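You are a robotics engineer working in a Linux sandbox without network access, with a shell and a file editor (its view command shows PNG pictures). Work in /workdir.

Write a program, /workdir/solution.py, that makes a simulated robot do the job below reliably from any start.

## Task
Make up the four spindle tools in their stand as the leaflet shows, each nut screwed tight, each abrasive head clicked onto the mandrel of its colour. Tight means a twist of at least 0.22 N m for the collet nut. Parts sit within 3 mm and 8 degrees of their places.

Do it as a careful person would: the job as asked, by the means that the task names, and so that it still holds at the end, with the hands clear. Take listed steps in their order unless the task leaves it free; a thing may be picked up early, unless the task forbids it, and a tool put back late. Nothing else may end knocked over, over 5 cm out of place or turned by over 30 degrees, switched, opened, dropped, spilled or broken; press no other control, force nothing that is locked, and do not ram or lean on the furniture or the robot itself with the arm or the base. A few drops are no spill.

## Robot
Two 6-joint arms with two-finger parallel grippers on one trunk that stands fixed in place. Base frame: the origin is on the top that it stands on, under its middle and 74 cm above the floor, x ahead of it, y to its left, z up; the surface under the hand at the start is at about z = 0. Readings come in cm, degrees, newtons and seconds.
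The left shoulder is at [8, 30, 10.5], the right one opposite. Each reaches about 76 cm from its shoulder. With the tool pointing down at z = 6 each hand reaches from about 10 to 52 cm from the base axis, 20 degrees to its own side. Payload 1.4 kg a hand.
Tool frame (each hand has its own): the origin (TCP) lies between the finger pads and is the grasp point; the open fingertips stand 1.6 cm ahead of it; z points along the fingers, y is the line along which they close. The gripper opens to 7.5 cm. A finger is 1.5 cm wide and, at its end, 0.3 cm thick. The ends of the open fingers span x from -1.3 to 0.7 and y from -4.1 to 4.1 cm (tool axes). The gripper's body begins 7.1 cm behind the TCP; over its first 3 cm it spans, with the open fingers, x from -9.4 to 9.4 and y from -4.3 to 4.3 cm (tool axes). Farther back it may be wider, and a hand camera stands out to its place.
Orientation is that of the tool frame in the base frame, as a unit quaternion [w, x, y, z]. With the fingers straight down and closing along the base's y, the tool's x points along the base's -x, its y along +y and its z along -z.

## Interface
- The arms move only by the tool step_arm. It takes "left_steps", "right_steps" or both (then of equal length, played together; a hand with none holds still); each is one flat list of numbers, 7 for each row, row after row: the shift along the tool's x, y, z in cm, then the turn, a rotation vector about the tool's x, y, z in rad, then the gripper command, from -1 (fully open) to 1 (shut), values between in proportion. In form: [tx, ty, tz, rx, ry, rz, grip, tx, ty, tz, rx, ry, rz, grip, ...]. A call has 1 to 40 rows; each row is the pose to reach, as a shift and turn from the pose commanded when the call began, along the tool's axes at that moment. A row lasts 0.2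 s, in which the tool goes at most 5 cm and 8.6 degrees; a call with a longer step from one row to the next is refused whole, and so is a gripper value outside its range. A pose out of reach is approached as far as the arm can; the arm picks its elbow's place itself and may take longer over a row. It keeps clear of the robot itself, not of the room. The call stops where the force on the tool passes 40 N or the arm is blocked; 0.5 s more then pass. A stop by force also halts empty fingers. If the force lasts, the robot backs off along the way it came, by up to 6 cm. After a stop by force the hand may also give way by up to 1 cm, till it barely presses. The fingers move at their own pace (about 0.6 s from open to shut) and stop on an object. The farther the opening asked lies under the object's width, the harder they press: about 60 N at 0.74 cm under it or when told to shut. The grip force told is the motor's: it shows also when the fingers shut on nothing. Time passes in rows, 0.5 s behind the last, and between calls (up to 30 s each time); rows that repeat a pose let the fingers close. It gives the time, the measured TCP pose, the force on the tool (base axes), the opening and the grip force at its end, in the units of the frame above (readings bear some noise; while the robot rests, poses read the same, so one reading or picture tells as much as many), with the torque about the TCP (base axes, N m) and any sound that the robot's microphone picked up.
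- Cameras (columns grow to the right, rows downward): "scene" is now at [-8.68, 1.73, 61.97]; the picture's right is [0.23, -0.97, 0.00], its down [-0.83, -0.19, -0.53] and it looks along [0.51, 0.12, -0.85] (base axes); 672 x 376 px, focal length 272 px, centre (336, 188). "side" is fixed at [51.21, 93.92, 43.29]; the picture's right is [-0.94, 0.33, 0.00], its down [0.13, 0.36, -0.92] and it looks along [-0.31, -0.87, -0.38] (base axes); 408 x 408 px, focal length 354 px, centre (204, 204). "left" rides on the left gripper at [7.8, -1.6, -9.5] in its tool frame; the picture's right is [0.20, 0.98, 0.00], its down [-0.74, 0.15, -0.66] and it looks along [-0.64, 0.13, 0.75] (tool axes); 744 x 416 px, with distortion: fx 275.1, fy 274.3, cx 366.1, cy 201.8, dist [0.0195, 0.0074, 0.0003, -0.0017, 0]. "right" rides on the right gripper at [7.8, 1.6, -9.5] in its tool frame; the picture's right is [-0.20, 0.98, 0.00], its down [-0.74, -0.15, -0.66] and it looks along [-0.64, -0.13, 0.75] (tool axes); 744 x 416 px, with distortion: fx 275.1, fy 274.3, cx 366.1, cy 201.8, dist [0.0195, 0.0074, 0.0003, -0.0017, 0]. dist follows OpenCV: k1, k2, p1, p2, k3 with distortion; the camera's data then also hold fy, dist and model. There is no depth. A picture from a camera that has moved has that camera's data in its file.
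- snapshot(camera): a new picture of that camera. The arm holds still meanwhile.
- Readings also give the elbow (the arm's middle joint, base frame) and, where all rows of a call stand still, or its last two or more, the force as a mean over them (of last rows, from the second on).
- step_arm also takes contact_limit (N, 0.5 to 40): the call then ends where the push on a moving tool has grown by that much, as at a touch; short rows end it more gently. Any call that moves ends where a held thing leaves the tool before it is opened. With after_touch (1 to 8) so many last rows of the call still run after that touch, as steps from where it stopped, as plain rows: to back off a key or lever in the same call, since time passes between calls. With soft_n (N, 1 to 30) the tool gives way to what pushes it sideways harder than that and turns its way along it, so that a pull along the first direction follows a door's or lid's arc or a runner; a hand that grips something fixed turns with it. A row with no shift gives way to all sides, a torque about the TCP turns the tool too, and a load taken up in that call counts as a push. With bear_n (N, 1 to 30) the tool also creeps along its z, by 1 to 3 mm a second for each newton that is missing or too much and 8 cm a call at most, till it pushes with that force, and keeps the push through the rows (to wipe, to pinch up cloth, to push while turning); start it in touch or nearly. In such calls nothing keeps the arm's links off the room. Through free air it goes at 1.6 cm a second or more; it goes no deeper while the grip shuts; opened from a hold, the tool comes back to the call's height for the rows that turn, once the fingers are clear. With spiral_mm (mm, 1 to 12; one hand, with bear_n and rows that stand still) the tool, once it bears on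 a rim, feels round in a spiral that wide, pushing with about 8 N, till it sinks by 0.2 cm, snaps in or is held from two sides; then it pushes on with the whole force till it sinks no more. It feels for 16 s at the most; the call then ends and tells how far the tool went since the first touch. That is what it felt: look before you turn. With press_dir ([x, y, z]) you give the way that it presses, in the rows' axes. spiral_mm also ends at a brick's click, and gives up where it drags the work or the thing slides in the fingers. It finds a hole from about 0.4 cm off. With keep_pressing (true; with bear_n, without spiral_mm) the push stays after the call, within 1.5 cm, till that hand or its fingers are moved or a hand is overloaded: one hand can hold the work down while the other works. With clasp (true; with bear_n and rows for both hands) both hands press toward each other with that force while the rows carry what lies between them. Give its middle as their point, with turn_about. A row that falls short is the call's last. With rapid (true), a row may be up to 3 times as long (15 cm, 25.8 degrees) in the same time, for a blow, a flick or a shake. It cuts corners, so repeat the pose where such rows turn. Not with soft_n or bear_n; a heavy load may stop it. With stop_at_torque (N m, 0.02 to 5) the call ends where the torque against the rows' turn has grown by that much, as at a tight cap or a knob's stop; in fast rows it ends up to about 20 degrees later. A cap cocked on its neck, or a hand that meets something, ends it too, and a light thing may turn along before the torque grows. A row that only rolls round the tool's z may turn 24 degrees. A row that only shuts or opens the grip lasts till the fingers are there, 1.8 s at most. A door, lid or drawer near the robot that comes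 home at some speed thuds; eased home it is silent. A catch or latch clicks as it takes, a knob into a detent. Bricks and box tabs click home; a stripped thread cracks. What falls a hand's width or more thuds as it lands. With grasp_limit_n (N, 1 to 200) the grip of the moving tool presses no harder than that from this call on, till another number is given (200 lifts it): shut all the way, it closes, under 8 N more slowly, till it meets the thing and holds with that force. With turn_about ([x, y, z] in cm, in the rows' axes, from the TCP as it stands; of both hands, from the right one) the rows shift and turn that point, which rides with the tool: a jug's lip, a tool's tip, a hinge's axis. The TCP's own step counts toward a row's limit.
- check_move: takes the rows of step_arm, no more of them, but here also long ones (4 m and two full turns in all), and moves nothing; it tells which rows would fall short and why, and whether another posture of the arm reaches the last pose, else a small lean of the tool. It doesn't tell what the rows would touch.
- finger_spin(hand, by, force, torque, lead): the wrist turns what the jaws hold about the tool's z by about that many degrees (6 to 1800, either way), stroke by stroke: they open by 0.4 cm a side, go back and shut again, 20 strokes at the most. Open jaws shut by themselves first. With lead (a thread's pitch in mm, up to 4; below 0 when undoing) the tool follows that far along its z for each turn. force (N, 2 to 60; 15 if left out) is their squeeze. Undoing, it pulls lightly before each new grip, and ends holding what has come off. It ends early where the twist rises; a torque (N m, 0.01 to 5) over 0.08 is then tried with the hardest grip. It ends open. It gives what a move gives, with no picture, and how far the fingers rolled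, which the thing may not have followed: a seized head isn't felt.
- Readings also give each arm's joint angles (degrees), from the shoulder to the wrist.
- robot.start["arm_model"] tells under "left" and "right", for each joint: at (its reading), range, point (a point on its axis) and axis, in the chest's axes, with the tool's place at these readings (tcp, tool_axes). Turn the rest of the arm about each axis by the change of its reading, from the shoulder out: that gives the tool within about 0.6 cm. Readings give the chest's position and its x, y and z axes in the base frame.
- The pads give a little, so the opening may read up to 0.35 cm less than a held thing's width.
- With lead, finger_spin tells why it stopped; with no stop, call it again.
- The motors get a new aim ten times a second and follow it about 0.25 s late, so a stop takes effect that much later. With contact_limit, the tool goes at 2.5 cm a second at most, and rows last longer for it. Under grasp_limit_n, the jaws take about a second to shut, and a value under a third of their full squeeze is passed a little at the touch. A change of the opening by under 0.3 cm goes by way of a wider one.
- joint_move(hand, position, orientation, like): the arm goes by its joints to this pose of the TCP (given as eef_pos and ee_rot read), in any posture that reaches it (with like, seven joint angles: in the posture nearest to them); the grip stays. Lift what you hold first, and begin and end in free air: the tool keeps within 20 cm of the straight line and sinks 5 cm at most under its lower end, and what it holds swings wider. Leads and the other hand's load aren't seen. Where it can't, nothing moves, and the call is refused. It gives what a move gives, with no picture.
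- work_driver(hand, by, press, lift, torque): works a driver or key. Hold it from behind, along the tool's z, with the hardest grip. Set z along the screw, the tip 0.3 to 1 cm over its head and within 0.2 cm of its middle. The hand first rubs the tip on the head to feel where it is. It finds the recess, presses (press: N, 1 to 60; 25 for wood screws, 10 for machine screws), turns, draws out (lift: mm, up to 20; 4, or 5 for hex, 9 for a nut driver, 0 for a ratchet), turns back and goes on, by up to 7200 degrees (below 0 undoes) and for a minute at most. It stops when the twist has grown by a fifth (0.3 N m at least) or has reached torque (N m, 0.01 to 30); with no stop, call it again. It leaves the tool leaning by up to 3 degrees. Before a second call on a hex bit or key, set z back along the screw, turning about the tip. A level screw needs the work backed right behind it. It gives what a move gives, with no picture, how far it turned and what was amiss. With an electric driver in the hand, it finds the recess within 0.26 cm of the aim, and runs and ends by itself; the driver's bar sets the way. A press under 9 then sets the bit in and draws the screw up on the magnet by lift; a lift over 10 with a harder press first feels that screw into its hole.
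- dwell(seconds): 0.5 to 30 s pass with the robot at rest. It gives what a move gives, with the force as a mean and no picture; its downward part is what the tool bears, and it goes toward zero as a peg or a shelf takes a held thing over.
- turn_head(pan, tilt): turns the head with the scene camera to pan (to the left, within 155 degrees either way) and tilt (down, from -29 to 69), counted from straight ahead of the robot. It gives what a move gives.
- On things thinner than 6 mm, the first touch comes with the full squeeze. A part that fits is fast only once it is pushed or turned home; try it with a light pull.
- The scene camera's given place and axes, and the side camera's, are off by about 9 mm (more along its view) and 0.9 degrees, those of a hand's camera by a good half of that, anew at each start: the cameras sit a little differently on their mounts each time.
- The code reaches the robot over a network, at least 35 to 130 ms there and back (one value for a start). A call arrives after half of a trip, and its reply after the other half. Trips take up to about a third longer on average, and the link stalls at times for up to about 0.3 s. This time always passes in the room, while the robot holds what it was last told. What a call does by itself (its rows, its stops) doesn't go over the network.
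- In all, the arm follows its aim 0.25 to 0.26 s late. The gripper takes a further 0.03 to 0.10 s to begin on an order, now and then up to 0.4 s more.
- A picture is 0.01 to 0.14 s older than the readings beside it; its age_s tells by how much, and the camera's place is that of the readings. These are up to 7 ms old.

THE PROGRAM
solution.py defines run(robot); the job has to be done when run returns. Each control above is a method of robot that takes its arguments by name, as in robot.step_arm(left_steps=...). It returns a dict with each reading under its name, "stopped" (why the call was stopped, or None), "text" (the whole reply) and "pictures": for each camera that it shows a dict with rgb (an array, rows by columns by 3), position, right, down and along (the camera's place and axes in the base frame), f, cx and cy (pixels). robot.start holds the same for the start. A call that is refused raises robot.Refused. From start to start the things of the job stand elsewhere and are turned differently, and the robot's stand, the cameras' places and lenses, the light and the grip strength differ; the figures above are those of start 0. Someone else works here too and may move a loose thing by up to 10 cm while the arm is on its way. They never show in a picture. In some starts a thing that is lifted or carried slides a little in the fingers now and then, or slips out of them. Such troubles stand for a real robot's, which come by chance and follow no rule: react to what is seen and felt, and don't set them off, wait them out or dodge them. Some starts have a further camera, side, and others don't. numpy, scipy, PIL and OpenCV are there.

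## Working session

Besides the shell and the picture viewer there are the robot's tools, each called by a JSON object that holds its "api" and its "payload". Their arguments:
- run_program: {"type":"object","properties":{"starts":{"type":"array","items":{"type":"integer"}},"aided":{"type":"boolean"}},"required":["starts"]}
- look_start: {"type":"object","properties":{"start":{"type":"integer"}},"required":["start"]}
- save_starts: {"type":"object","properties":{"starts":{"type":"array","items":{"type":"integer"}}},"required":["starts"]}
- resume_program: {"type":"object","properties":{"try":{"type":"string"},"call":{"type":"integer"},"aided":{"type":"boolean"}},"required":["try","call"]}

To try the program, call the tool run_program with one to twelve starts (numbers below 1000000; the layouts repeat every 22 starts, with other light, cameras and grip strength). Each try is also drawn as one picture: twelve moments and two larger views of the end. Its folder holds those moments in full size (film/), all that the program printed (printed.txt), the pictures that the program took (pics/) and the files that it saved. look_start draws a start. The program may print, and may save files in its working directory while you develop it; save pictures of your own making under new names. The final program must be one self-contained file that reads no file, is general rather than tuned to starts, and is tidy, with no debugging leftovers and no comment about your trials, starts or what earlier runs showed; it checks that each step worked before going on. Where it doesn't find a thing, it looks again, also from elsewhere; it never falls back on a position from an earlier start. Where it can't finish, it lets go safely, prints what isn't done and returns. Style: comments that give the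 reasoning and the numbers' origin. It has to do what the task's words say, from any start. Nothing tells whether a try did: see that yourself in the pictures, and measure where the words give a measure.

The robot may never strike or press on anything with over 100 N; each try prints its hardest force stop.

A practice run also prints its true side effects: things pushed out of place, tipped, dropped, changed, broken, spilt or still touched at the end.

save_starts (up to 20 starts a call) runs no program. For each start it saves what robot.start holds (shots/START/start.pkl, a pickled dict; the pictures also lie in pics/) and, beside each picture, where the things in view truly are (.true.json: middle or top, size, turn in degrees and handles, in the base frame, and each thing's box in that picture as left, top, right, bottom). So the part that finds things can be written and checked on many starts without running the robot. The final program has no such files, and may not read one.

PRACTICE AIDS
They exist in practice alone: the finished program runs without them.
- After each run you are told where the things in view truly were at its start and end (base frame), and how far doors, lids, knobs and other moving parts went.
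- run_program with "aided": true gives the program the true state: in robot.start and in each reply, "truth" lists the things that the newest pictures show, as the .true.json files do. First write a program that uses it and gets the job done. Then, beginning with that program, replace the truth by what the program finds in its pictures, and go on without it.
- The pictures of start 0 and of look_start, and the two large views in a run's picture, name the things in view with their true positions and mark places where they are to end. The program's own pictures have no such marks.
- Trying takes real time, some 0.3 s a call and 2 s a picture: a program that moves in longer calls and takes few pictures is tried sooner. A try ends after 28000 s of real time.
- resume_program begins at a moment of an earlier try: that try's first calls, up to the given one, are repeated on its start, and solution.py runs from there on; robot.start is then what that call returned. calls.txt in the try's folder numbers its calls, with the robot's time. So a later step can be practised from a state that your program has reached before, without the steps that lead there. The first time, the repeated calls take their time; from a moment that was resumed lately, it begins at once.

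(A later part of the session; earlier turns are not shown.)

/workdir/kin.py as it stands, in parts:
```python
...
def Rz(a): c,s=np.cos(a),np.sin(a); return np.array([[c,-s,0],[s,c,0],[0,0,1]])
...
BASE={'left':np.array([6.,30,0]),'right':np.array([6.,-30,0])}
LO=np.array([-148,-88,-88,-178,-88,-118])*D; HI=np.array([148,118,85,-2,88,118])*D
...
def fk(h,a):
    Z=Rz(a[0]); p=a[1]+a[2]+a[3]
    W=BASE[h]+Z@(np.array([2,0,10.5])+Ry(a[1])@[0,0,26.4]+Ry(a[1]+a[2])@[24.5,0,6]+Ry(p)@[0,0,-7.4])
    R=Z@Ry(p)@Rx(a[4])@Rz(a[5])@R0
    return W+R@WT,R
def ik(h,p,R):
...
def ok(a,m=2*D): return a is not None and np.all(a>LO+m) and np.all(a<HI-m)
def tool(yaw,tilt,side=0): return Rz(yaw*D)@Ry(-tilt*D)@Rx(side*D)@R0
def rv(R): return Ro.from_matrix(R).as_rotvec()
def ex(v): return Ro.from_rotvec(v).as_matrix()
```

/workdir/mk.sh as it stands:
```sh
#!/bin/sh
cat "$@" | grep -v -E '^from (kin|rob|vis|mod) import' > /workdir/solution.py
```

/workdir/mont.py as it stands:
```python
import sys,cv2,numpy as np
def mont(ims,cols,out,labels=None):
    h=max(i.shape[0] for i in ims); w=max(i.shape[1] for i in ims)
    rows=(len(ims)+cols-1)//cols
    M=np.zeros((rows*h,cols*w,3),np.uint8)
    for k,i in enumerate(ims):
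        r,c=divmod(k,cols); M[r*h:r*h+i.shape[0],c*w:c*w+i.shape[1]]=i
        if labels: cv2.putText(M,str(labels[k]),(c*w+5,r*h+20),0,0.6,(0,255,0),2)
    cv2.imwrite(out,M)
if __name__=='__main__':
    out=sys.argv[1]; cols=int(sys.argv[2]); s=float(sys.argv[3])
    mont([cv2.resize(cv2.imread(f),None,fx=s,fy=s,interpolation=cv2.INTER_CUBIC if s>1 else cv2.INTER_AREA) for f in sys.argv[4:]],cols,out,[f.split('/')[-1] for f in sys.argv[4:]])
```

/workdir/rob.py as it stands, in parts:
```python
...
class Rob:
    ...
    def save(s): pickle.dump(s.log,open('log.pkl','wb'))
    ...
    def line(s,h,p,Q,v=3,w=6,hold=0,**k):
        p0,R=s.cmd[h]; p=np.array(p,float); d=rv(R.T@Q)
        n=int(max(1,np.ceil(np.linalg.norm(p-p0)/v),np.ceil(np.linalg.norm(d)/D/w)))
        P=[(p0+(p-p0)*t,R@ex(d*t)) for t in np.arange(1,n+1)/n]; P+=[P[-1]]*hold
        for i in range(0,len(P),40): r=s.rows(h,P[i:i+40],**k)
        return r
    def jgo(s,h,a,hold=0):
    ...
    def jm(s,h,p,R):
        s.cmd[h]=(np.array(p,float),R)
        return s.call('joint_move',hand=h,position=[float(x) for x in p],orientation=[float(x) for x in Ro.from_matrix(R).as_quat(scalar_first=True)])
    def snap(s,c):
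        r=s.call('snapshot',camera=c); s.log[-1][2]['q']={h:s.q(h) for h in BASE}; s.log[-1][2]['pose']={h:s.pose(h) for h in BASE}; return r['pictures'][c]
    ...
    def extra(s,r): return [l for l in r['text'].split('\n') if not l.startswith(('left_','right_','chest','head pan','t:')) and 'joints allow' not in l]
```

View /workdir/tmp/a.png

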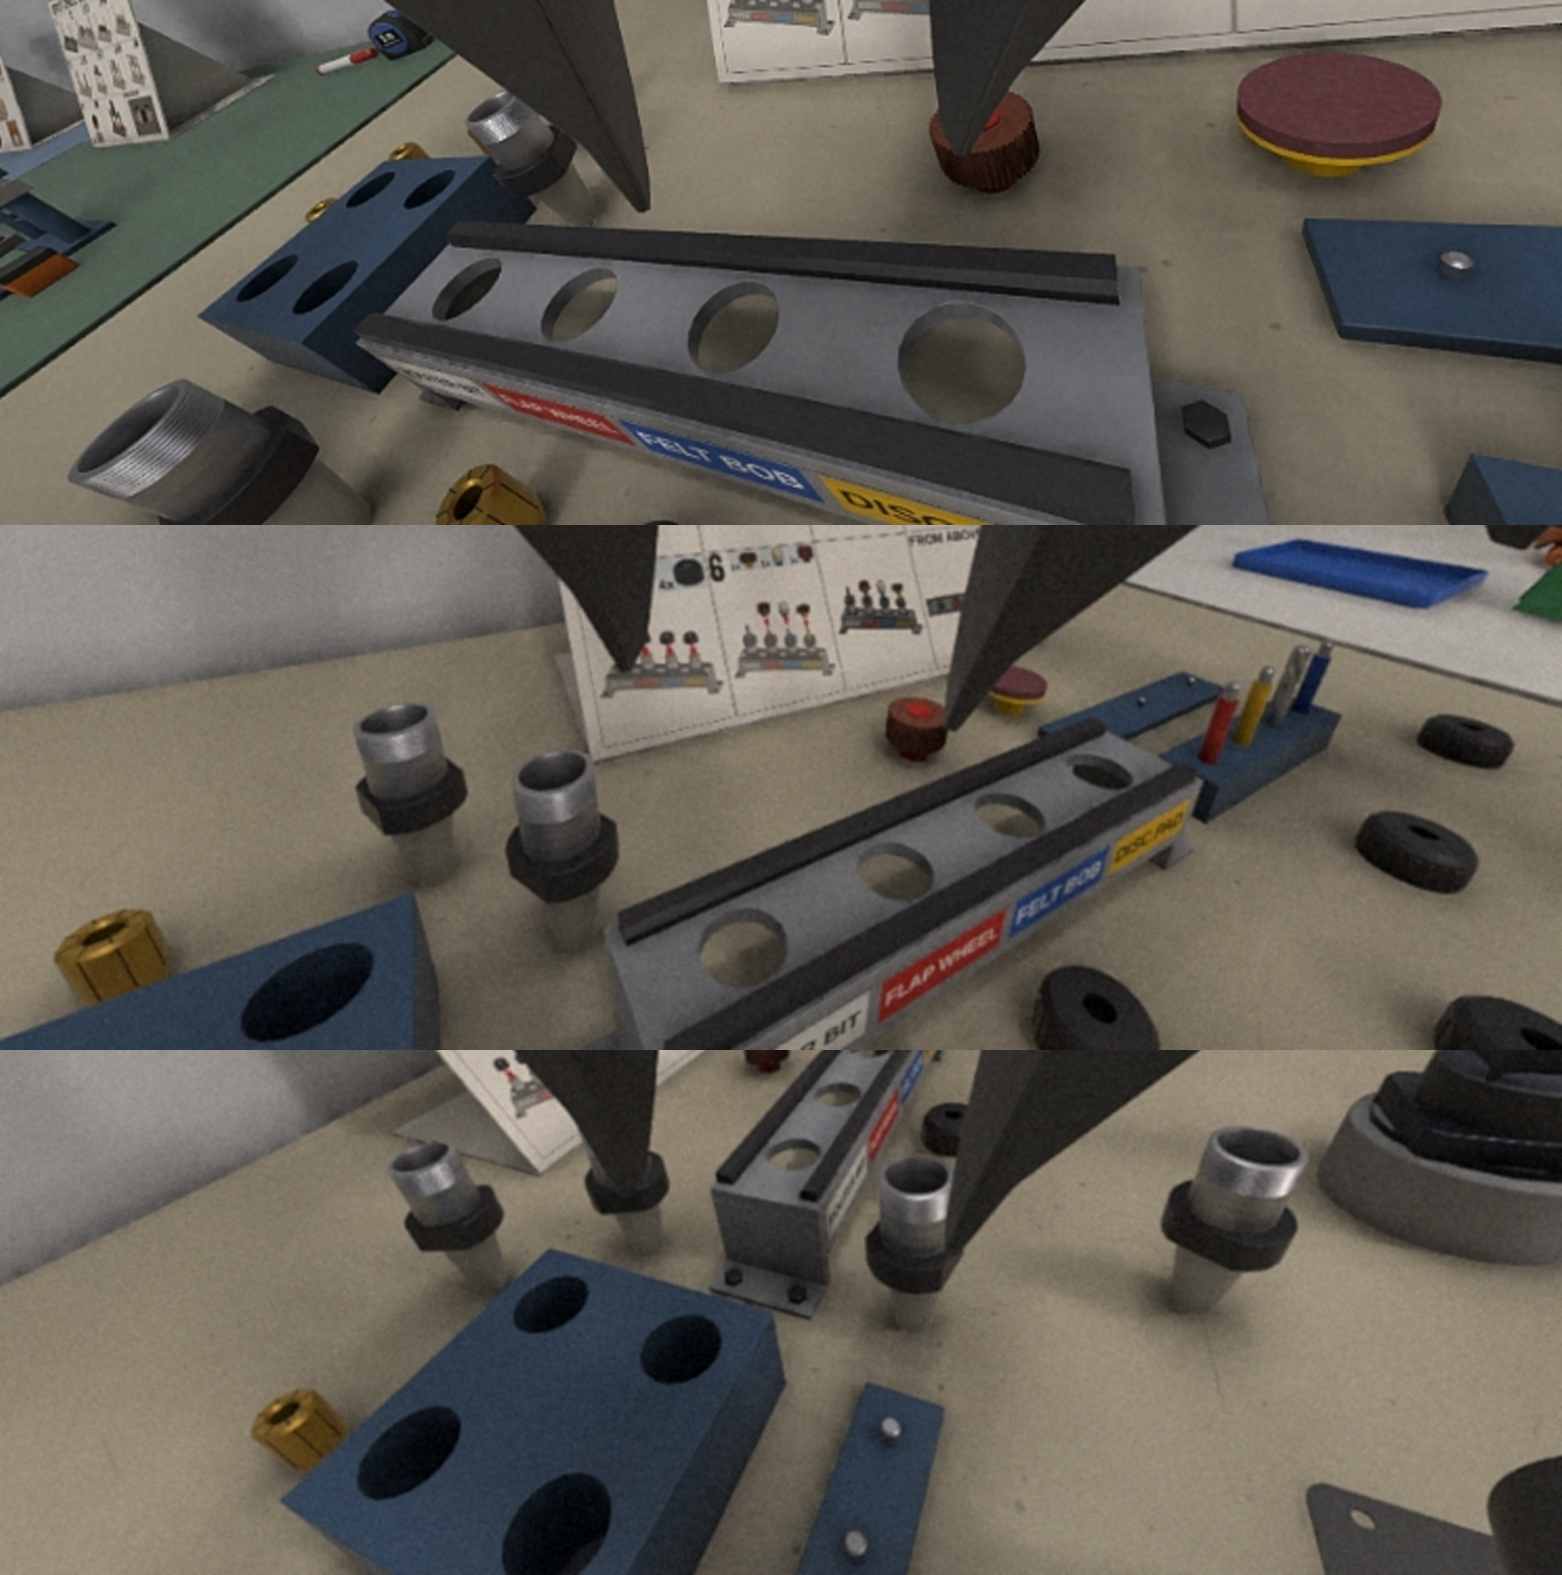

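View /workdir/tmp/b.png

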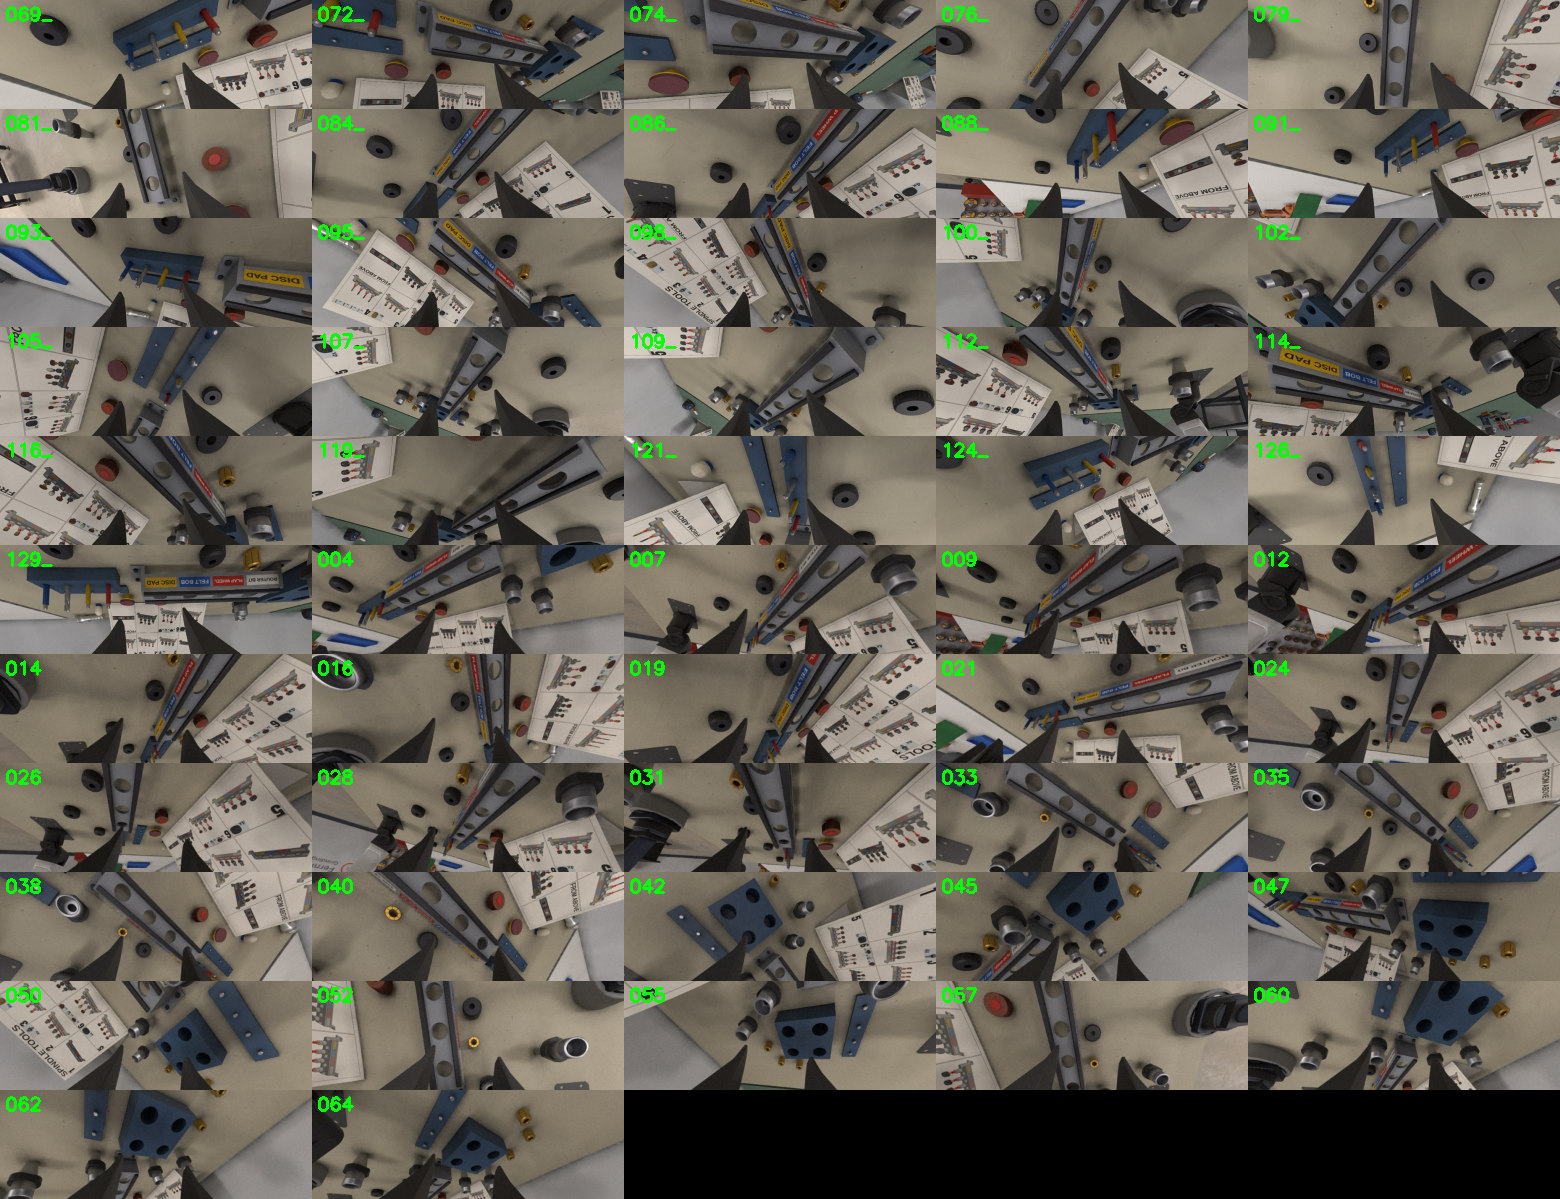

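```bash
cd /workdir; cat > data.py <<'E'
import pickle,glob,cv2,json,os
from kin import *
def load(run,cams=('left','right')):
    L=pickle.load(open(f'{run}/log.pkl','rb')); out=[]
    files={c:sorted(glob.glob(f'{run}/pics/*_{c}.png'),key=lambda f:int(os.path.basename(f).split('_')[0])) for c in cams}
    files={c:[f for f in v if not os.path.basename(f).startswith('000_')] for c,v in files.items()}
    last=L[0][2]
    for e in L[1:]:
        if 'left_eef_pos' in e[2]: last=e[2]
        if e[0]=='snapshot' and e[1]['camera'] in cams:
            c=e[1]['camera']; p=dict(e[2]['pictures'][c]); f=files[c].pop(0)
            p.update(cam=c,file=f,rgb=cv2.imread(f)[...,::-1].copy(),last=last,R=Ro.from_matrix(np.array([p['right'],p['down'],p['along']]).T).as_matrix(),c=np.array(p['position']))
            if c in BASE: p.update(q=e[2]['q'][c],pose=e[2]['pose'][c],cmd=e[3][c])
            out.append(p)
    return out
def Kof(p): return np.array([[p['f'],0,p['cx']],[0,p.get('fy',p['f']),p['cy']],[0,0,1]]),np.array(p.get('dist',np.zeros(5)),float)
E
cat > sfm.py <<'E'
from data import *
import sys
V=load(sys.argv[1])
for h in BASE:
    T=np.array([np.r_[v['pose'][1].T@(v['c']-v['pose'][0]),rv(v['pose'][1].T@v['R'])/D] for v in V if v['cam']==h]); print(h,T.mean(0),T.std(0))
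masks={}
for h in BASE:
    S=np.array([cv2.GaussianBlur(v['rgb'],(0,0),1).mean(2) for v in V if v['cam']==h]); m=(np.percentile(S,85,axis=0)<95).astype(np.uint8); m[:140]=0
    masks[h]=255-255*cv2.dilate(m,np.ones((13,13)))
sift=cv2.SIFT_create(contrastThreshold=0.012,enable_precise_upscale=True)
for v in V:
    g=cv2.cvtColor(v['rgb'],cv2.COLOR_RGB2GRAY); k,d=sift.detectAndCompute(g,masks[v['cam']])
    d=np.sqrt(d/d.sum(1,keepdims=True)); v['d']=d
    xy=np.array([a.pt for a in k]); v['u']=cv2.undistortPoints(xy[:,None],*Kof(v))[:,0]; v['sz']=np.array([a.size for a in k])
    r=np.c_[v['u'],np.ones(len(xy))]; v['ray']=(r/np.linalg.norm(r,axis=1,keepdims=True))@v['R'].T
M=[]
for i in range(len(V)):
    for j in range(i):
        a,b=V[i],V[j]; S=2-2*a['d']@b['d'].T
        n=np.cross(a['ray'],b['c']-a['c']); n/=np.linalg.norm(n,axis=1,keepdims=True)
        S=np.where(np.abs(n@b['ray'].T)<.2,S,4)
        k=S.argmin(1); s=np.partition(S,1,axis=1); g=(s[:,0]<.55*s[:,1])&(S.argmin(0)[k]==np.arange(len(k)))&(s[:,0]<.2)
        I=np.where(g)[0];J=k[g]
        if len(I)<10: continue
        E,m=cv2.findEssentialMat(a['u'][I],b['u'][J],np.eye(3),cv2.RANSAC,.999,1/275)
        if m is None or m.sum()<10: continue
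        m=m[:,0]>0; M.append((i,j,I[m],J[m]))
print(len(M),sum(len(m[2]) for m in M))
pickle.dump((M,[(v['u'],v['sz']) for v in V]),open('tmp/matches.pkl','wb'))
E
time python3 sfm.py runs/005_start6
cat > sfm2.py <<'E'
from data import *
import sys
V=load(sys.argv[1]); M,U=pickle.load(open('tmp/matches.pkl','rb'))
I=np.concatenate([[m[0]]*len(m[2]) for m in M]);J=np.concatenate([[m[1]]*len(m[2]) for m in M])
h=lambda u:np.c_[u,np.ones(len(u))]
A=np.concatenate([h(U[m[0]][0][m[2]]) for m in M]);B=np.concatenate([h(U[m[1]][0][m[3]]) for m in M])
n=len(V); C0=np.array([v['c'] for v in V]);R0_=np.array([v['R'] for v in V])
def poses(x): x=x.reshape(n,6); return C0+x[:,:3],ex(x[:,3:]*D)@R0_
def res(x):
    C,R=poses(x); a=np.einsum('nij,nj->ni',R[I],A);b=np.einsum('nij,nj->ni',R[J],B);t=C[J]-C[I]
    na=np.cross(t,a);nb=np.cross(t,b)
    return 275*(na*b).sum(1)/np.sqrt((na**2).sum(1)+(nb**2).sum(1))
import scipy.sparse as sp
x=np.zeros(n*6); W=np.tile([1/.8]*3+[1/3.]*3,n)
for it,s in enumerate([20,20,10,10,5,5,3,3,2,2,1,1,1,.7,.7,.5,.5,.5,.5,.5]):
    r=res(x); Jm=np.zeros((len(r),n*6))
    for k in range(n*6):
        y=x.copy();y[k]+=1e-4;Jm[:,k]=(res(y)-r)/1e-4
    w=1/(1+(r/s)**2)**2/s**2*.3
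    x=x-np.linalg.solve(Jm.T@(Jm*w[:,None])+np.diag(W**2),Jm.T@(w*r)+W**2*x)
print(np.median(abs(r)),(abs(r)<1).mean())
C,R=poses(x)
for k,v in enumerate(V): print(v['file'][-13:-4],((I==k)|(J==k))[abs(r)<1].sum(),x[k*6:k*6+6].round(2),(v['q']/D).round(0))
pickle.dump((C,R),open('tmp/poses.pkl','wb'))
E
time python3 sfm2.py runs/005_start6
```

```text
left [  7.738  -1.643  -9.485 -34.328 -27.96   74.678] [0.066 0.059 0.033 0.047 0.053 0.048]
right [  7.769   1.627  -9.442 -29.499 -36.228  96.853] [0.043 0.058 0.021 0.063 0.052 0.054]
794 26247
0.16706368842189234 0.8661561321293862
/004_left 1613 [ 0.04  0.08 -0.05  1.92 -0.91  0.09] [-34. -10.   9. -24.  -3.  -7.]
/007_left 1749 [ 0.25  0.14  0.05  1.81 -1.28 -0.1 ] [-41.  -6.   8. -20. -13. -29.]
/009_left 1463 [-0.1   0.04 -0.19  1.83 -1.04  0.11] [-36.  -9.  21. -41. -12. -18.]
/012_left 1549 [-0.    0.17 -0.17  1.37 -1.37  0.36] [-50.  -3.  15. -43. -15.  -9.]
/014_left 2118 [ 0.24  0.08  0.07  0.51 -1.66 -0.53] [-69.  -4.   9. -22.  10. -18.]
/016_left 1295 [ 0.22 -0.03  0.33  0.05 -1.56 -0.93] [-79.   4.   7. -16.  23. -37.]
/019_left 1904 [-0.04  0.07  0.18  0.11 -1.72 -0.84] [-79.  15.  -2. -25.  26.  -4.]
/021_left 1207 [ 0.15 -0.02 -0.35  1.32 -1.81 -0.11] [-55.  13. -20. -11.  -5.  21.]
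/024_left 1950 [ 0.23  0.15 -0.03  2.22 -0.88 -0.38] [-35.   9. -11. -13. -23. -51.]
/026_left 1747 [ 0.08  0.13 -0.06  2.58 -0.31 -0.07] [-24.   6.  -7. -20. -25. -58.]
/028_left 1631 [ 0.21  0.2  -0.03  2.57 -0.55 -0.48] [-23.  -5.   9. -18. -32. -50.]
/031_left 1048 [ 0.3   0.14 -0.08  2.61 -0.64 -0.97] [-27.  16.  -9. -11. -31. -81.]
/033_left 357 [ 0.01 -0.16  0.07  1.4  -1.44 -0.49] [ -56.    9.  -16.   -6.   10. -100.]
/035_left 409 [ 0.11 -0.03  0.16  1.42 -1.49 -0.29] [-56.  -5.   2. -15.   8. -95.]
/038_left 736 [-0.22 -0.25  0.32  0.75 -1.9  -0.48] [-72.  -3.  11. -18.  30. -78.]
/040_left 579 [-0.23  0.06  0.15  0.41 -1.87 -0.39] [-75.   5.  15. -36.  34. -74.]
/042_left 782 [-0.03 -0.47  0.58  1.98 -0.7   0.02] [-41. -26.  25. -20.  32. -97.]
/045_left 1141 [ 0.02 -0.13  0.2   1.85 -0.96 -0.61] [-34. -25.  25. -20.  25. -17.]
/047_left 972 [-0.09  0.18  0.01  3.08  0.98 -0.5 ] [ 12. -21.  21. -12. -31. -27.]
/050_left 1396 [ 0.   -0.19 -0.37  3.26  1.1  -0.03] [ 15. -25.  21. -18. -32.  20.]
/052_left 132 [ 0.53  0.18 -0.47  2.84  0.65 -1.58] [ -8.  -7.  29. -26. -41.  81.]
/055_left 40 [-0.23 -0.12 -0.1   2.06 -1.92 -0.37] [-18.   4.  -9.  -7.  11.  82.]
/057_left 239 [-0.02  0.28 -0.62  2.2  -1.43 -1.59] [-35.   8.  -5.  -9. -23. 110.]
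/060_left 485 [ 0.28  0.11  0.43  2.73  0.23 -0.83] [ -7. -24.  21. -10. -12. -69.]
/062_left 581 [ 0.04  0.    0.41  2.81  1.1  -0.26] [  6. -24.  22. -18. -12. -81.]
/064_left 670 [ 0.06  0.08  0.47  2.75  2.37 -0.79] [ 31. -23.  21.  -7. -22. -94.]
069_right 1412 [-0.46  0.57  0.05 -1.82  1.96  0.91] [ -6. -18.  26. -30.   6.  -7.]
072_right 948 [-0.15 -0.17  0.11 -2.21  0.44  0.94] [ 34.   1.   2. -22.  11.  -6.]
074_right 682 [-0.26 -0.18 -0.04 -2.2   0.47  0.92] [ 31.  12.   1. -33.  20.  -6.]
076_right 794 [ 0.13 -0.22 -0.5  -2.36  0.03  0.73] [ 32.   6.   2. -29.  18. -71.]
079_right 760 [ 0.05  0.38 -0.79 -3.01 -0.1   0.96] [  26.    9.    3.  -24.   27. -104.]
081_right 26 [-0.52  0.06 -0.39 -1.5  -0.39  0.71] [  12.   22.   -7.   -7.   41. -112.]
084_right 1353 [-0.02 -0.02 -0.42 -2.63 -0.98  1.28] [ 56.   4.  -7. -11. -11. -94.]
086_right 1326 [ 0.01 -0.04 -0.34 -2.59 -1.31  1.61] [  62.    3.    7.  -16.  -14. -113.]
088_right 262 [-0.17  0.4  -0.13 -2.58  0.71  2.11] [ 33.  -6.  16.  -9. -31. -88.]
091_right 389 [-0.24  0.29 -0.67 -2.79 -0.4   1.51] [ 38. -19.  23. -11. -31. -71.]
093_right 690 [-0.11  0.28  0.33 -2.11  0.58  1.68] [ 40.  -9.  20. -11. -29. -36.]
095_right 1194 [ 0.06 -0.27  0.32 -2.02 -0.53  1.61] [ 70.   9.  -7. -10. -28. -20.]
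098_right 1253 [ 0.19 -0.21  0.59 -2.15 -0.43  1.35] [ 78.   4.  -0. -12. -35.  -2.]
100_right 340 [ 0.24 -0.18  0.62 -2.52 -0.26  1.17] [ 72.   1.  -1. -16. -17.  48.]
102_right 42 [ 0.12  0.15  0.5  -2.75 -0.21  1.37] [ 67.   3.   9. -23. -16.  78.]
105_right 476 [ 0.05  0.31  0.04 -2.96  1.64  1.15] [ 25. -12.  16. -20.  -8. 103.]
107_right 420 [ 0.13 -0.45 -0.19 -3.04  0.91  0.96] [ 29.  -5.   6. -20.  22.  95.]
109_right 319 [-0.1  -0.29 -0.18 -3.21  0.7   0.67] [ 38.  -4.  16. -42.  13.  94.]
112_right 1038 [-0.08 -0.69  0.33 -2.41  0.92  0.36] [ 44. -19.  26. -43.  13.  28.]
114_right 847 [ 0.05 -0.57  0.1  -2.02 -0.48  0.78] [ 62.  -6.  18. -43.   0. -14.]
116_right 1217 [-0.25 -0.21  0.36 -2.3   0.29  1.31] [ 55.  19. -13. -24. -14.   4.]
119_right 235 [ 0.02 -0.24 -0.09 -3.2   0.72  1.43] [ 34.  30. -26. -16.  23.  97.]
121_right 111 [-0.13  0.18  0.03 -2.16  2.1   1.34] [ 10. -22.  31. -31.  -1.  80.]
124_right 683 [-0.33  0.14 -0.12 -0.75  2.1   1.8 ] [-32.  -5.  13.  -8.  40.  38.]
126_right 96 [-0.15  0.58 -0.36 -2.5   1.79  0.51] [  2. -17.  14. -20.  -1. -86.]
129_right 762 [ 0.07 -0.3  -0.05 -2.12 -1.3   1.34] [ 76. -19.  29. -26. -39. -60.]
real	0m44.839s
user	1m18.079s
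sys	0m1.809s

real	0m27.747s
user	0m29.638s
sys	0m0.700s
```

```bash
cd /workdir; cat > ortho.py <<'E'
from data import *
def fmask(V):
    masks={}
    for h in BASE:
        S=np.array([cv2.GaussianBlur(v['rgb'],(0,0),1).mean(2) for v in V if v['cam']==h]); m=(np.percentile(S,85,axis=0)<95).astype(np.uint8); m[:140]=0
        masks[h]=cv2.dilate(m,np.ones((9,9)))
    return masks
def proj(v,P,C,R):
    X=(P-C)@R; z=X[...,2]; x=X[...,0]/np.maximum(z,.1); y=X[...,1]/np.maximum(z,.1)
    k1,k2,p1,p2,_=v.get('dist',[0]*5); r=x*x+y*y; g=1+k1*r+k2*r*r
    return np.stack([v['f']*(x*g+2*p1*x*y+p2*(r+2*x*x))+v['cx'],v.get('fy',v['f'])*(y*g+p1*(r+2*y*y)+2*p2*x*y)+v['cy']],-1),z
def ortho(V,C,R,masks,o,u,w,W,H,s,sel=None,mincos=.35,grid=1):
    o,u,w=map(np.array,(o,u,w)); a,b=np.meshgrid(np.arange(int(W*s))/s,np.arange(int(H*s))/s); P=o+a[...,None]*u+b[...,None]*w; n=np.cross(w,u)
    S=[]
    for k,v in enumerate(V):
        if sel is not None and k not in sel: continue
        xy,z=proj(v,P,C[k],R[k]); xy=np.clip(xy,-50,2000).astype(np.float32); im=cv2.remap(v['rgb'],xy,None,cv2.INTER_CUBIC).astype(np.float16)
        m=cv2.remap(1-masks[v['cam']],xy,None,cv2.INTER_NEAREST)>0; d=C[k]-P; L=np.linalg.norm(d,axis=2)
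        m&=(z>1)&(d@n>mincos*L)&(L<38); im[~m]=np.nan
        if m.any(): S.append(im)
    import warnings; warnings.simplefilter('ignore')
    S=np.sort(np.array(S),axis=0); c=(~np.isnan(S)).sum(0); I=np.nan_to_num(np.take_along_axis(S,(c//2)[None],0)[0]).astype(np.float32)
    I=np.clip(I*1.4,0,255).astype(np.uint8)[...,::-1].copy()
    iu,iw=np.argmax(abs(u)),np.argmax(abs(w))
    for t in np.arange(0,W,grid): cv2.line(I,(int(t*s),0),(int(t*s),8),(0,255,0)); cv2.putText(I,f'{o[iu]+t*u[iu]:g}',(int(t*s)+1,18),0,.35,(0,255,0))
    for t in np.arange(0,H,grid): cv2.line(I,(0,int(t*s)),(8,int(t*s)),(0,255,0)); cv2.putText(I,f'{o[iw]+t*w[iw]:g}',(9,int(t*s)+4),0,.35,(0,255,0))
    return I
E
python3 - <<'E'
from ortho import *
from mont import mont
V=load('runs/005_start6');C,R=pickle.load(open('tmp/poses.pkl','rb'));m=fmask(V)
ims=[ortho(V,C,R,m,[42,42,z],[0,-1,0],[-1,0,0],80,h,20,grid=2) for z,h in((0.4,24),(5.2,16))]+[ortho(V,C,R,m,[42,42,2.5],[0,-1,0],[-1,0,0],80,16,20,grid=2)]
cv2.imwrite('tmp/a.png',np.vstack(ims))
E
```

```text
(no output)
```

View /workdir/tmp/a.png

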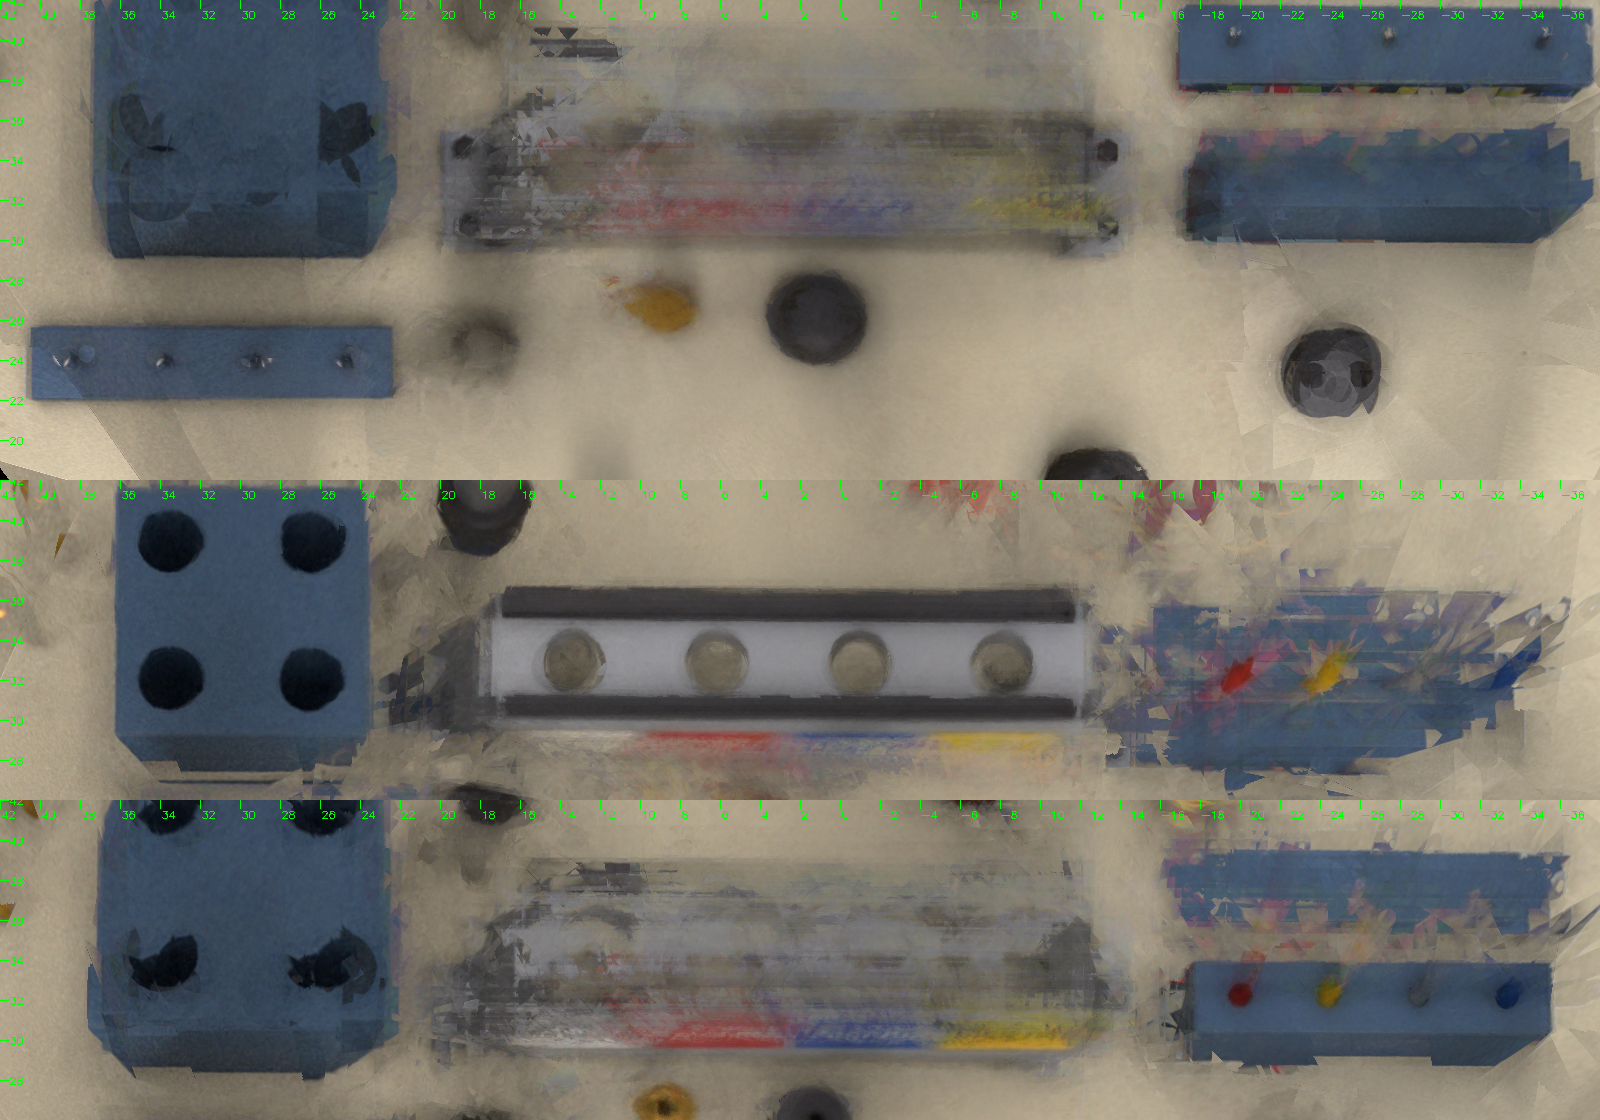

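```bash
cd /workdir
cat > exp/e3.py <<'E'
CAMP={'left':np.array([7.8,-1.6,-9.5]),'right':np.array([7.8,1.6,-9.5])}
def views(h,rng,targets,n,zmin=14,dmin=16,dmax=42):
    out=[]
    al=np.array([-.64,.13 if h=='left' else -.13,.75])
    while len(out)<n:
        target=targets[rng.integers(len(targets))]
        a=LO+(HI-LO)*rng.random(6)
        a[0]=np.arctan2(*(target-BASE[h])[1::-1])+rng.uniform(-.8,.8); a[1]=rng.uniform(-.5,1.2);a[2]=rng.uniform(-1.4,.6);a[3]=rng.uniform(-1,-.05); a[4]*=.6
        if not ok(a,4*D): continue
        p,R=fk(h,a); c=p+R@CAMP[h]; v=target-c; d=np.linalg.norm(v)
        if not(dmin<d<dmax) or p[2]<zmin or c[2]<17 or R[2,2]>-.6 or p[0]>42 or (p+R@[-9,0,-8])[2]<16 or (p+R@[-9,0,-8])[0]>45 or p[0]<17 or c[0]<13: continue
        if abs(p[1]+BASE[h][1])<22: continue
        u=R.T@v/d
        dn=np.array([-.74,.15 if h=='left' else -.15,-.66]); rt=np.cross(dn,al)
        if u@al<.5: continue
        x,y=u@rt/(u@al),u@dn/(u@al)
        if abs(x)<.4 and -.5<y<-.2: out.append(a)
    return out
def run(robot):
    b=Rob(robot); rng=np.random.default_rng(int(robot.start['left_eef_pos'][2]*100))
    S=np.array([t['centre'] for t in robot.start['truth'] if t['name']=='red mandrel'][0])+[0,22.5,-1]
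    park=lambda h:ik(h,BASE[h]+Rz(np.sign(BASE[h][1])*50*D)@[24,0,24],tool(np.sign(BASE[h][1])*50,25))
    for h in BASE: b.jm(h,np.array([28,BASE[h][1],22]),tool(0,20)); b.jgo(h,park(h))
    b.snap('scene')
    for h in BASE:
        V=views(h,rng,[S,S+[0,20,0],S+[0,-20,0]],16)
        cur=ik(h,*b.cmd[h])
        while V:
            i=np.argmin([np.abs(v-cur).sum() for v in V]); a=V.pop(i)
            zs=[fk(h,cur+(a-cur)*t)[0][2] for t in np.linspace(0,1,10)]
            if min(zs)<13.5: continue
            cur=a; r=b.jgo(h,a,hold=2); b.snap(h)
            if r['stopped'] or b.extra(r): print(r['stopped'],b.extra(r))
        b.jgo(h,park(h))
    b.save()
E
./mk.sh kin.py rob.py exp/e3.py
```

```text
(no output)
```

{"api": "run_program", "payload": {"starts": [7,12,14], "aided": true}}

```text
start 7: the program ran to its end; ended at 96 s after 69 calls; force stops 0; side effects: none; picture: runs/006_start7/film.png
truly, at the start (base frame, cm): collet chuck middle [38.5, 24.2, 2.2], turned -171.0 degrees; spring collet middle [58.5, -2.6, 1.7], turned 83.0 degrees; router bit middle [32.5, -49.3, 4.9], turned -90.0 degrees; collet chuck middle [43.2, -4.5, 4.8], turned 19.0 degrees; spring collet middle [39.0, 34.2, 1.1], turned -148.0 degrees; red mandrel middle [32.5, -40.3, 4.6], turned -90.0 degrees; collet chuck middle [6.2, 13.1, 4.8], turned 40.0 degrees; spring collet middle [13.1, 10.7, 1.7], turned -88.0 degrees; blue mandrel middle [32.5, -53.8, 4.6], turned -90.0 degrees; collet chuck middle [25.2, -2.2, 4.8], turned 27.0 degrees; spring collet middle [50.3, 10.2, 1.7], turned 145.0 degrees; yellow mandrel middle [32.5, -44.8, 4.6], turned -90.0 degrees; collet nut middle [15.5, -7.7, 1.2], turned -134.0 degrees; collet nut middle [55.3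, -55.4, 1.2], turned -172.0 degrees; flap wheel middle [14.7, -38.3, 1.9], turned -130.0 degrees; collet nut middle [45.9, -23.9, 1.2], turned -70.0 degrees
truly, at the end (base frame, cm): collet chuck middle [38.5, 24.2, 2.2], turned -171.0 degrees; spring collet middle [58.5, -2.6, 1.7], turned 83.0 degrees; router bit middle [32.5, -49.3, 4.9], turned -90.0 degrees; collet chuck middle [43.2, -4.5, 4.8], turned 19.0 degrees; spring collet middle [39.0, 34.2, 1.1], turned -148.0 degrees; red mandrel middle [32.5, -40.3, 4.6], turned -90.0 degrees; collet chuck middle [6.2, 13.1, 4.8], turned 40.0 degrees; spring collet middle [13.1, 10.7, 1.7], turned -88.0 degrees; blue mandrel middle [32.5, -53.8, 4.6], turned -90.0 degrees; collet chuck middle [25.2, -2.2, 4.8], turned 27.0 degrees; spring collet middle [50.3, 10.2, 1.7], turned 145.0 degrees; yellow mandrel middle [32.5, -44.8, 4.6], turned -90.0 degrees; collet nut middle [15.5, -7.7, 1.2], turned -134.0 degrees; collet nut middle [55.3, -55.4, 1.2], turned -172.0 degrees; flap wheel middle [14.7, -38.3, 1.9], turned -130.0 degrees; collet nut middle [45.9, -23.9, 1.2], turned -70.0 degrees

start 12: the program ran to its end; ended at 103 s after 71 calls; force stops 0; side effects: none; picture: runs/006_start12/film.png
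truly, at the start (base frame, cm): collet chuck middle [35.8, 41.1, 5.0], turned 41.0 degrees; spring collet middle [28.0, 43.0, 1.1], turned 38.0 degrees; router bit middle [32.5, -9.3, 4.9], turned -90.0 degrees; collet chuck middle [8.3, 46.5, 4.8], turned -62.0 degrees; spring collet middle [12.1, 18.7, 1.7], turned -91.0 degrees; red mandrel middle [32.5, -0.3, 4.6], turned -90.0 degrees; collet chuck middle [36.2, 62.6, 4.8], turned -33.0 degrees; spring collet middle [52.3, 38.1, 1.7], turned -129.0 degrees; blue mandrel middle [32.5, -13.8, 4.6], turned -90.0 degrees; collet chuck middle [47.7, 13.2, 4.8], turned 55.0 degrees; spring collet middle [13.3, 55.8, 1.7], turned 100.0 degrees; yellow mandrel middle [32.5, -4.8, 4.6], turned -90.0 degrees; collet nut middle [40.3, 25.4, 1.2], turned 65.0 degrees; collet nut middle [22.3, 24.2, 1.2], turned 114.0 degrees; flap wheel middle [45.6, -12.1, 2.2], turned 92.0 degrees; collet nut middle [17.4, 12.5, 1.2], turned -23.0 degrees
truly, at the end (base frame, cm): collet chuck middle [35.8, 41.1, 5.0], turned 41.0 degrees; spring collet middle [28.0, 43.0, 1.1], turned 38.0 degrees; router bit middle [32.5, -9.3, 4.9], turned -90.0 degrees; collet chuck middle [8.3, 46.5, 4.8], turned -62.0 degrees; spring collet middle [12.1, 18.7, 1.7], turned -91.0 degrees; red mandrel middle [32.5, -0.3, 4.6], turned -90.0 degrees; collet chuck middle [36.2, 62.6, 4.8], turned -33.0 degrees; spring collet middle [52.3, 38.1, 1.7], turned -129.0 degrees; blue mandrel middle [32.5, -13.8, 4.6], turned -90.0 degrees; collet chuck middle [47.7, 13.2, 4.8], turned 55.0 degrees; spring collet middle [13.3, 55.8, 1.7], turned 100.0 degrees; yellow mandrel middle [32.5, -4.8, 4.6], turned -90.0 degrees; collet nut middle [40.3, 25.4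, 1.2], turned 65.0 degrees; collet nut middle [22.3, 24.2, 1.2], turned 114.0 degrees; flap wheel middle [45.6, -12.1, 2.2], turned 92.0 degrees; collet nut middle [17.4, 12.5, 1.2], turned -23.0 degrees

start 14: the program ran to its end; ended at 93 s after 71 calls; force stops 0; side effects: none; picture: runs/006_start14/film.png
truly, at the start (base frame, cm): collet chuck middle [33.4, 2.8, 4.8], turned -93.0 degrees; spring collet middle [7.2, 7.9, 1.7], turned -167.0 degrees; router bit middle [27.5, -34.3, 4.9], turned -90.0 degrees; collet chuck middle [44.7, 4.1, 4.8], turned 124.0 degrees; spring collet middle [21.4, 37.6, 1.7], turned -66.0 degrees; red mandrel middle [27.5, -25.3, 4.6], turned -90.0 degrees; collet chuck middle [15.4, 40.8, 4.8], turned 81.0 degrees; spring collet middle [-1.4, 19.8, 1.7], turned 94.0 degrees; blue mandrel middle [27.5, -38.8, 4.6], turned -90.0 degrees; collet chuck middle [33.8, 37.4, 4.8], turned 88.0 degrees; spring collet middle [5.7, 13.0, 1.7], turned -46.0 degrees; yellow mandrel middle [27.5, -29.8, 4.6], turned -90.0 degrees; collet nut middle [14.0, -24.2, 1.2], turned 88.0 degrees; collet nut middle [43.3, -16.7, 1.2], turned 69.0 degrees; flap wheel middle [33.7, -24.7, 2.7], turned -25.0 degrees; collet nut middle [30.8, -50.1, 1.2], turned -72.0 degrees
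truly, at the end (base frame, cm): collet chuck middle [33.4, 2.8, 4.8], turned -93.0 degrees; spring collet middle [7.2, 7.9, 1.7], turned -167.0 degrees; router bit middle [27.5, -34.3, 4.9], turned -90.0 degrees; collet chuck middle [44.7, 4.1, 4.8], turned 124.0 degrees; spring collet middle [21.4, 37.6, 1.7], turned -66.0 degrees; red mandrel middle [27.5, -25.3, 4.6], turned -90.0 degrees; collet chuck middle [15.4, 40.8, 4.8], turned 81.0 degrees; spring collet middle [-1.4, 19.8, 1.7], turned 94.0 degrees; blue mandrel middle [27.5, -38.8, 4.6], turned -90.0 degrees; collet chuck middle [33.8, 37.4, 4.8], turned 88.0 degrees; spring collet middle [5.7, 13.0, 1.7], turned -46.0 degrees; yellow mandrel middle [27.5, -29.8, 4.6], turned -90.0 degrees; collet nut middle [14.0, -24.2, 1.2], turned 88.0 degrees; collet nut middle [43.3, -16.7, 1.2], turned 69.0 degrees; flap wheel middle [33.7, -24.7, 2.7], turned -25.0 degrees; collet nut middle [30.8, -50.1, 1.2], turned -72.0 degrees
```

```bash
cd /workdir; ls -la --time-style=full-iso runs/*/log.pkl; for r in runs/00[6-9]*; do ls -la --time-style=full-iso $r/pics | awk '{print $7}' | sort | sed -n '3p;$p'; done
```

```text
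-rw-r--r-- 1 agent agent 136721 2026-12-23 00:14:38.010360305 +0000 runs/004_start6/log.pkl
-rw-r--r-- 1 agent agent 214712 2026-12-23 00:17:40.145330808 +0000 runs/005_start6/log.pkl
-rw-r--r-- 1 agent agent 318896 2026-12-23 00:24:42.067522290 +0000 runs/006_start12/log.pkl
-rw-r--r-- 1 agent agent 316678 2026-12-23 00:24:35.712624025 +0000 runs/006_start14/log.pkl
-rw-r--r-- 1 agent agent 309416 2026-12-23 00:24:37.042445426 +0000 runs/006_start7/log.pkl
00:00:00.000000000
00:24:49.135530423
00:00:00.000000000
00:24:43.415530182
00:00:00.000000000
00:24:44.143530212
```

```bash
cd /workdir; python3 - <<'E'
from ortho import *
from mont import mont
V=load('runs/005_start6');C,R=pickle.load(open('tmp/poses.pkl','rb'));m=fmask(V)
ims=[ortho(V,C,R,m,[29.6,21,8],[0,-1,0],[0,0,-1],38,9,40,mincos=.3)]
ims+=[ortho(V,C,R,m,[37,21,5.0],[0,-1,0],[-1,0,0],38,9,40,mincos=.6)]
cv2.imwrite('tmp/a.png',np.vstack(ims))
P='runs/005_start6/pics/'
def c(f,x0,y0,x1,y1,s): return cv2.resize(cv2.convertScaleAbs(cv2.imread(P+f+'.png')[y0:y1,x0:x1],alpha=1.5),None,fx=s,fy=s,interpolation=cv2.INTER_CUBIC)[::-1,::-1]
mont([c('093_right',130,30,630,220,3),c('109_right',300,0,680,190,3.)],1,'tmp/b.png')
a=cv2.imread('tmp/a.png');b=cv2.imread('tmp/b.png');mont([a,b[:570],b[570:]],1,'tmp/a.png');a=cv2.imread('tmp/a.png');cv2.imwrite('tmp/a.png',np.vstack([a[:1290],a[1440:2010]]))
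E
```

```text
(no output)
```

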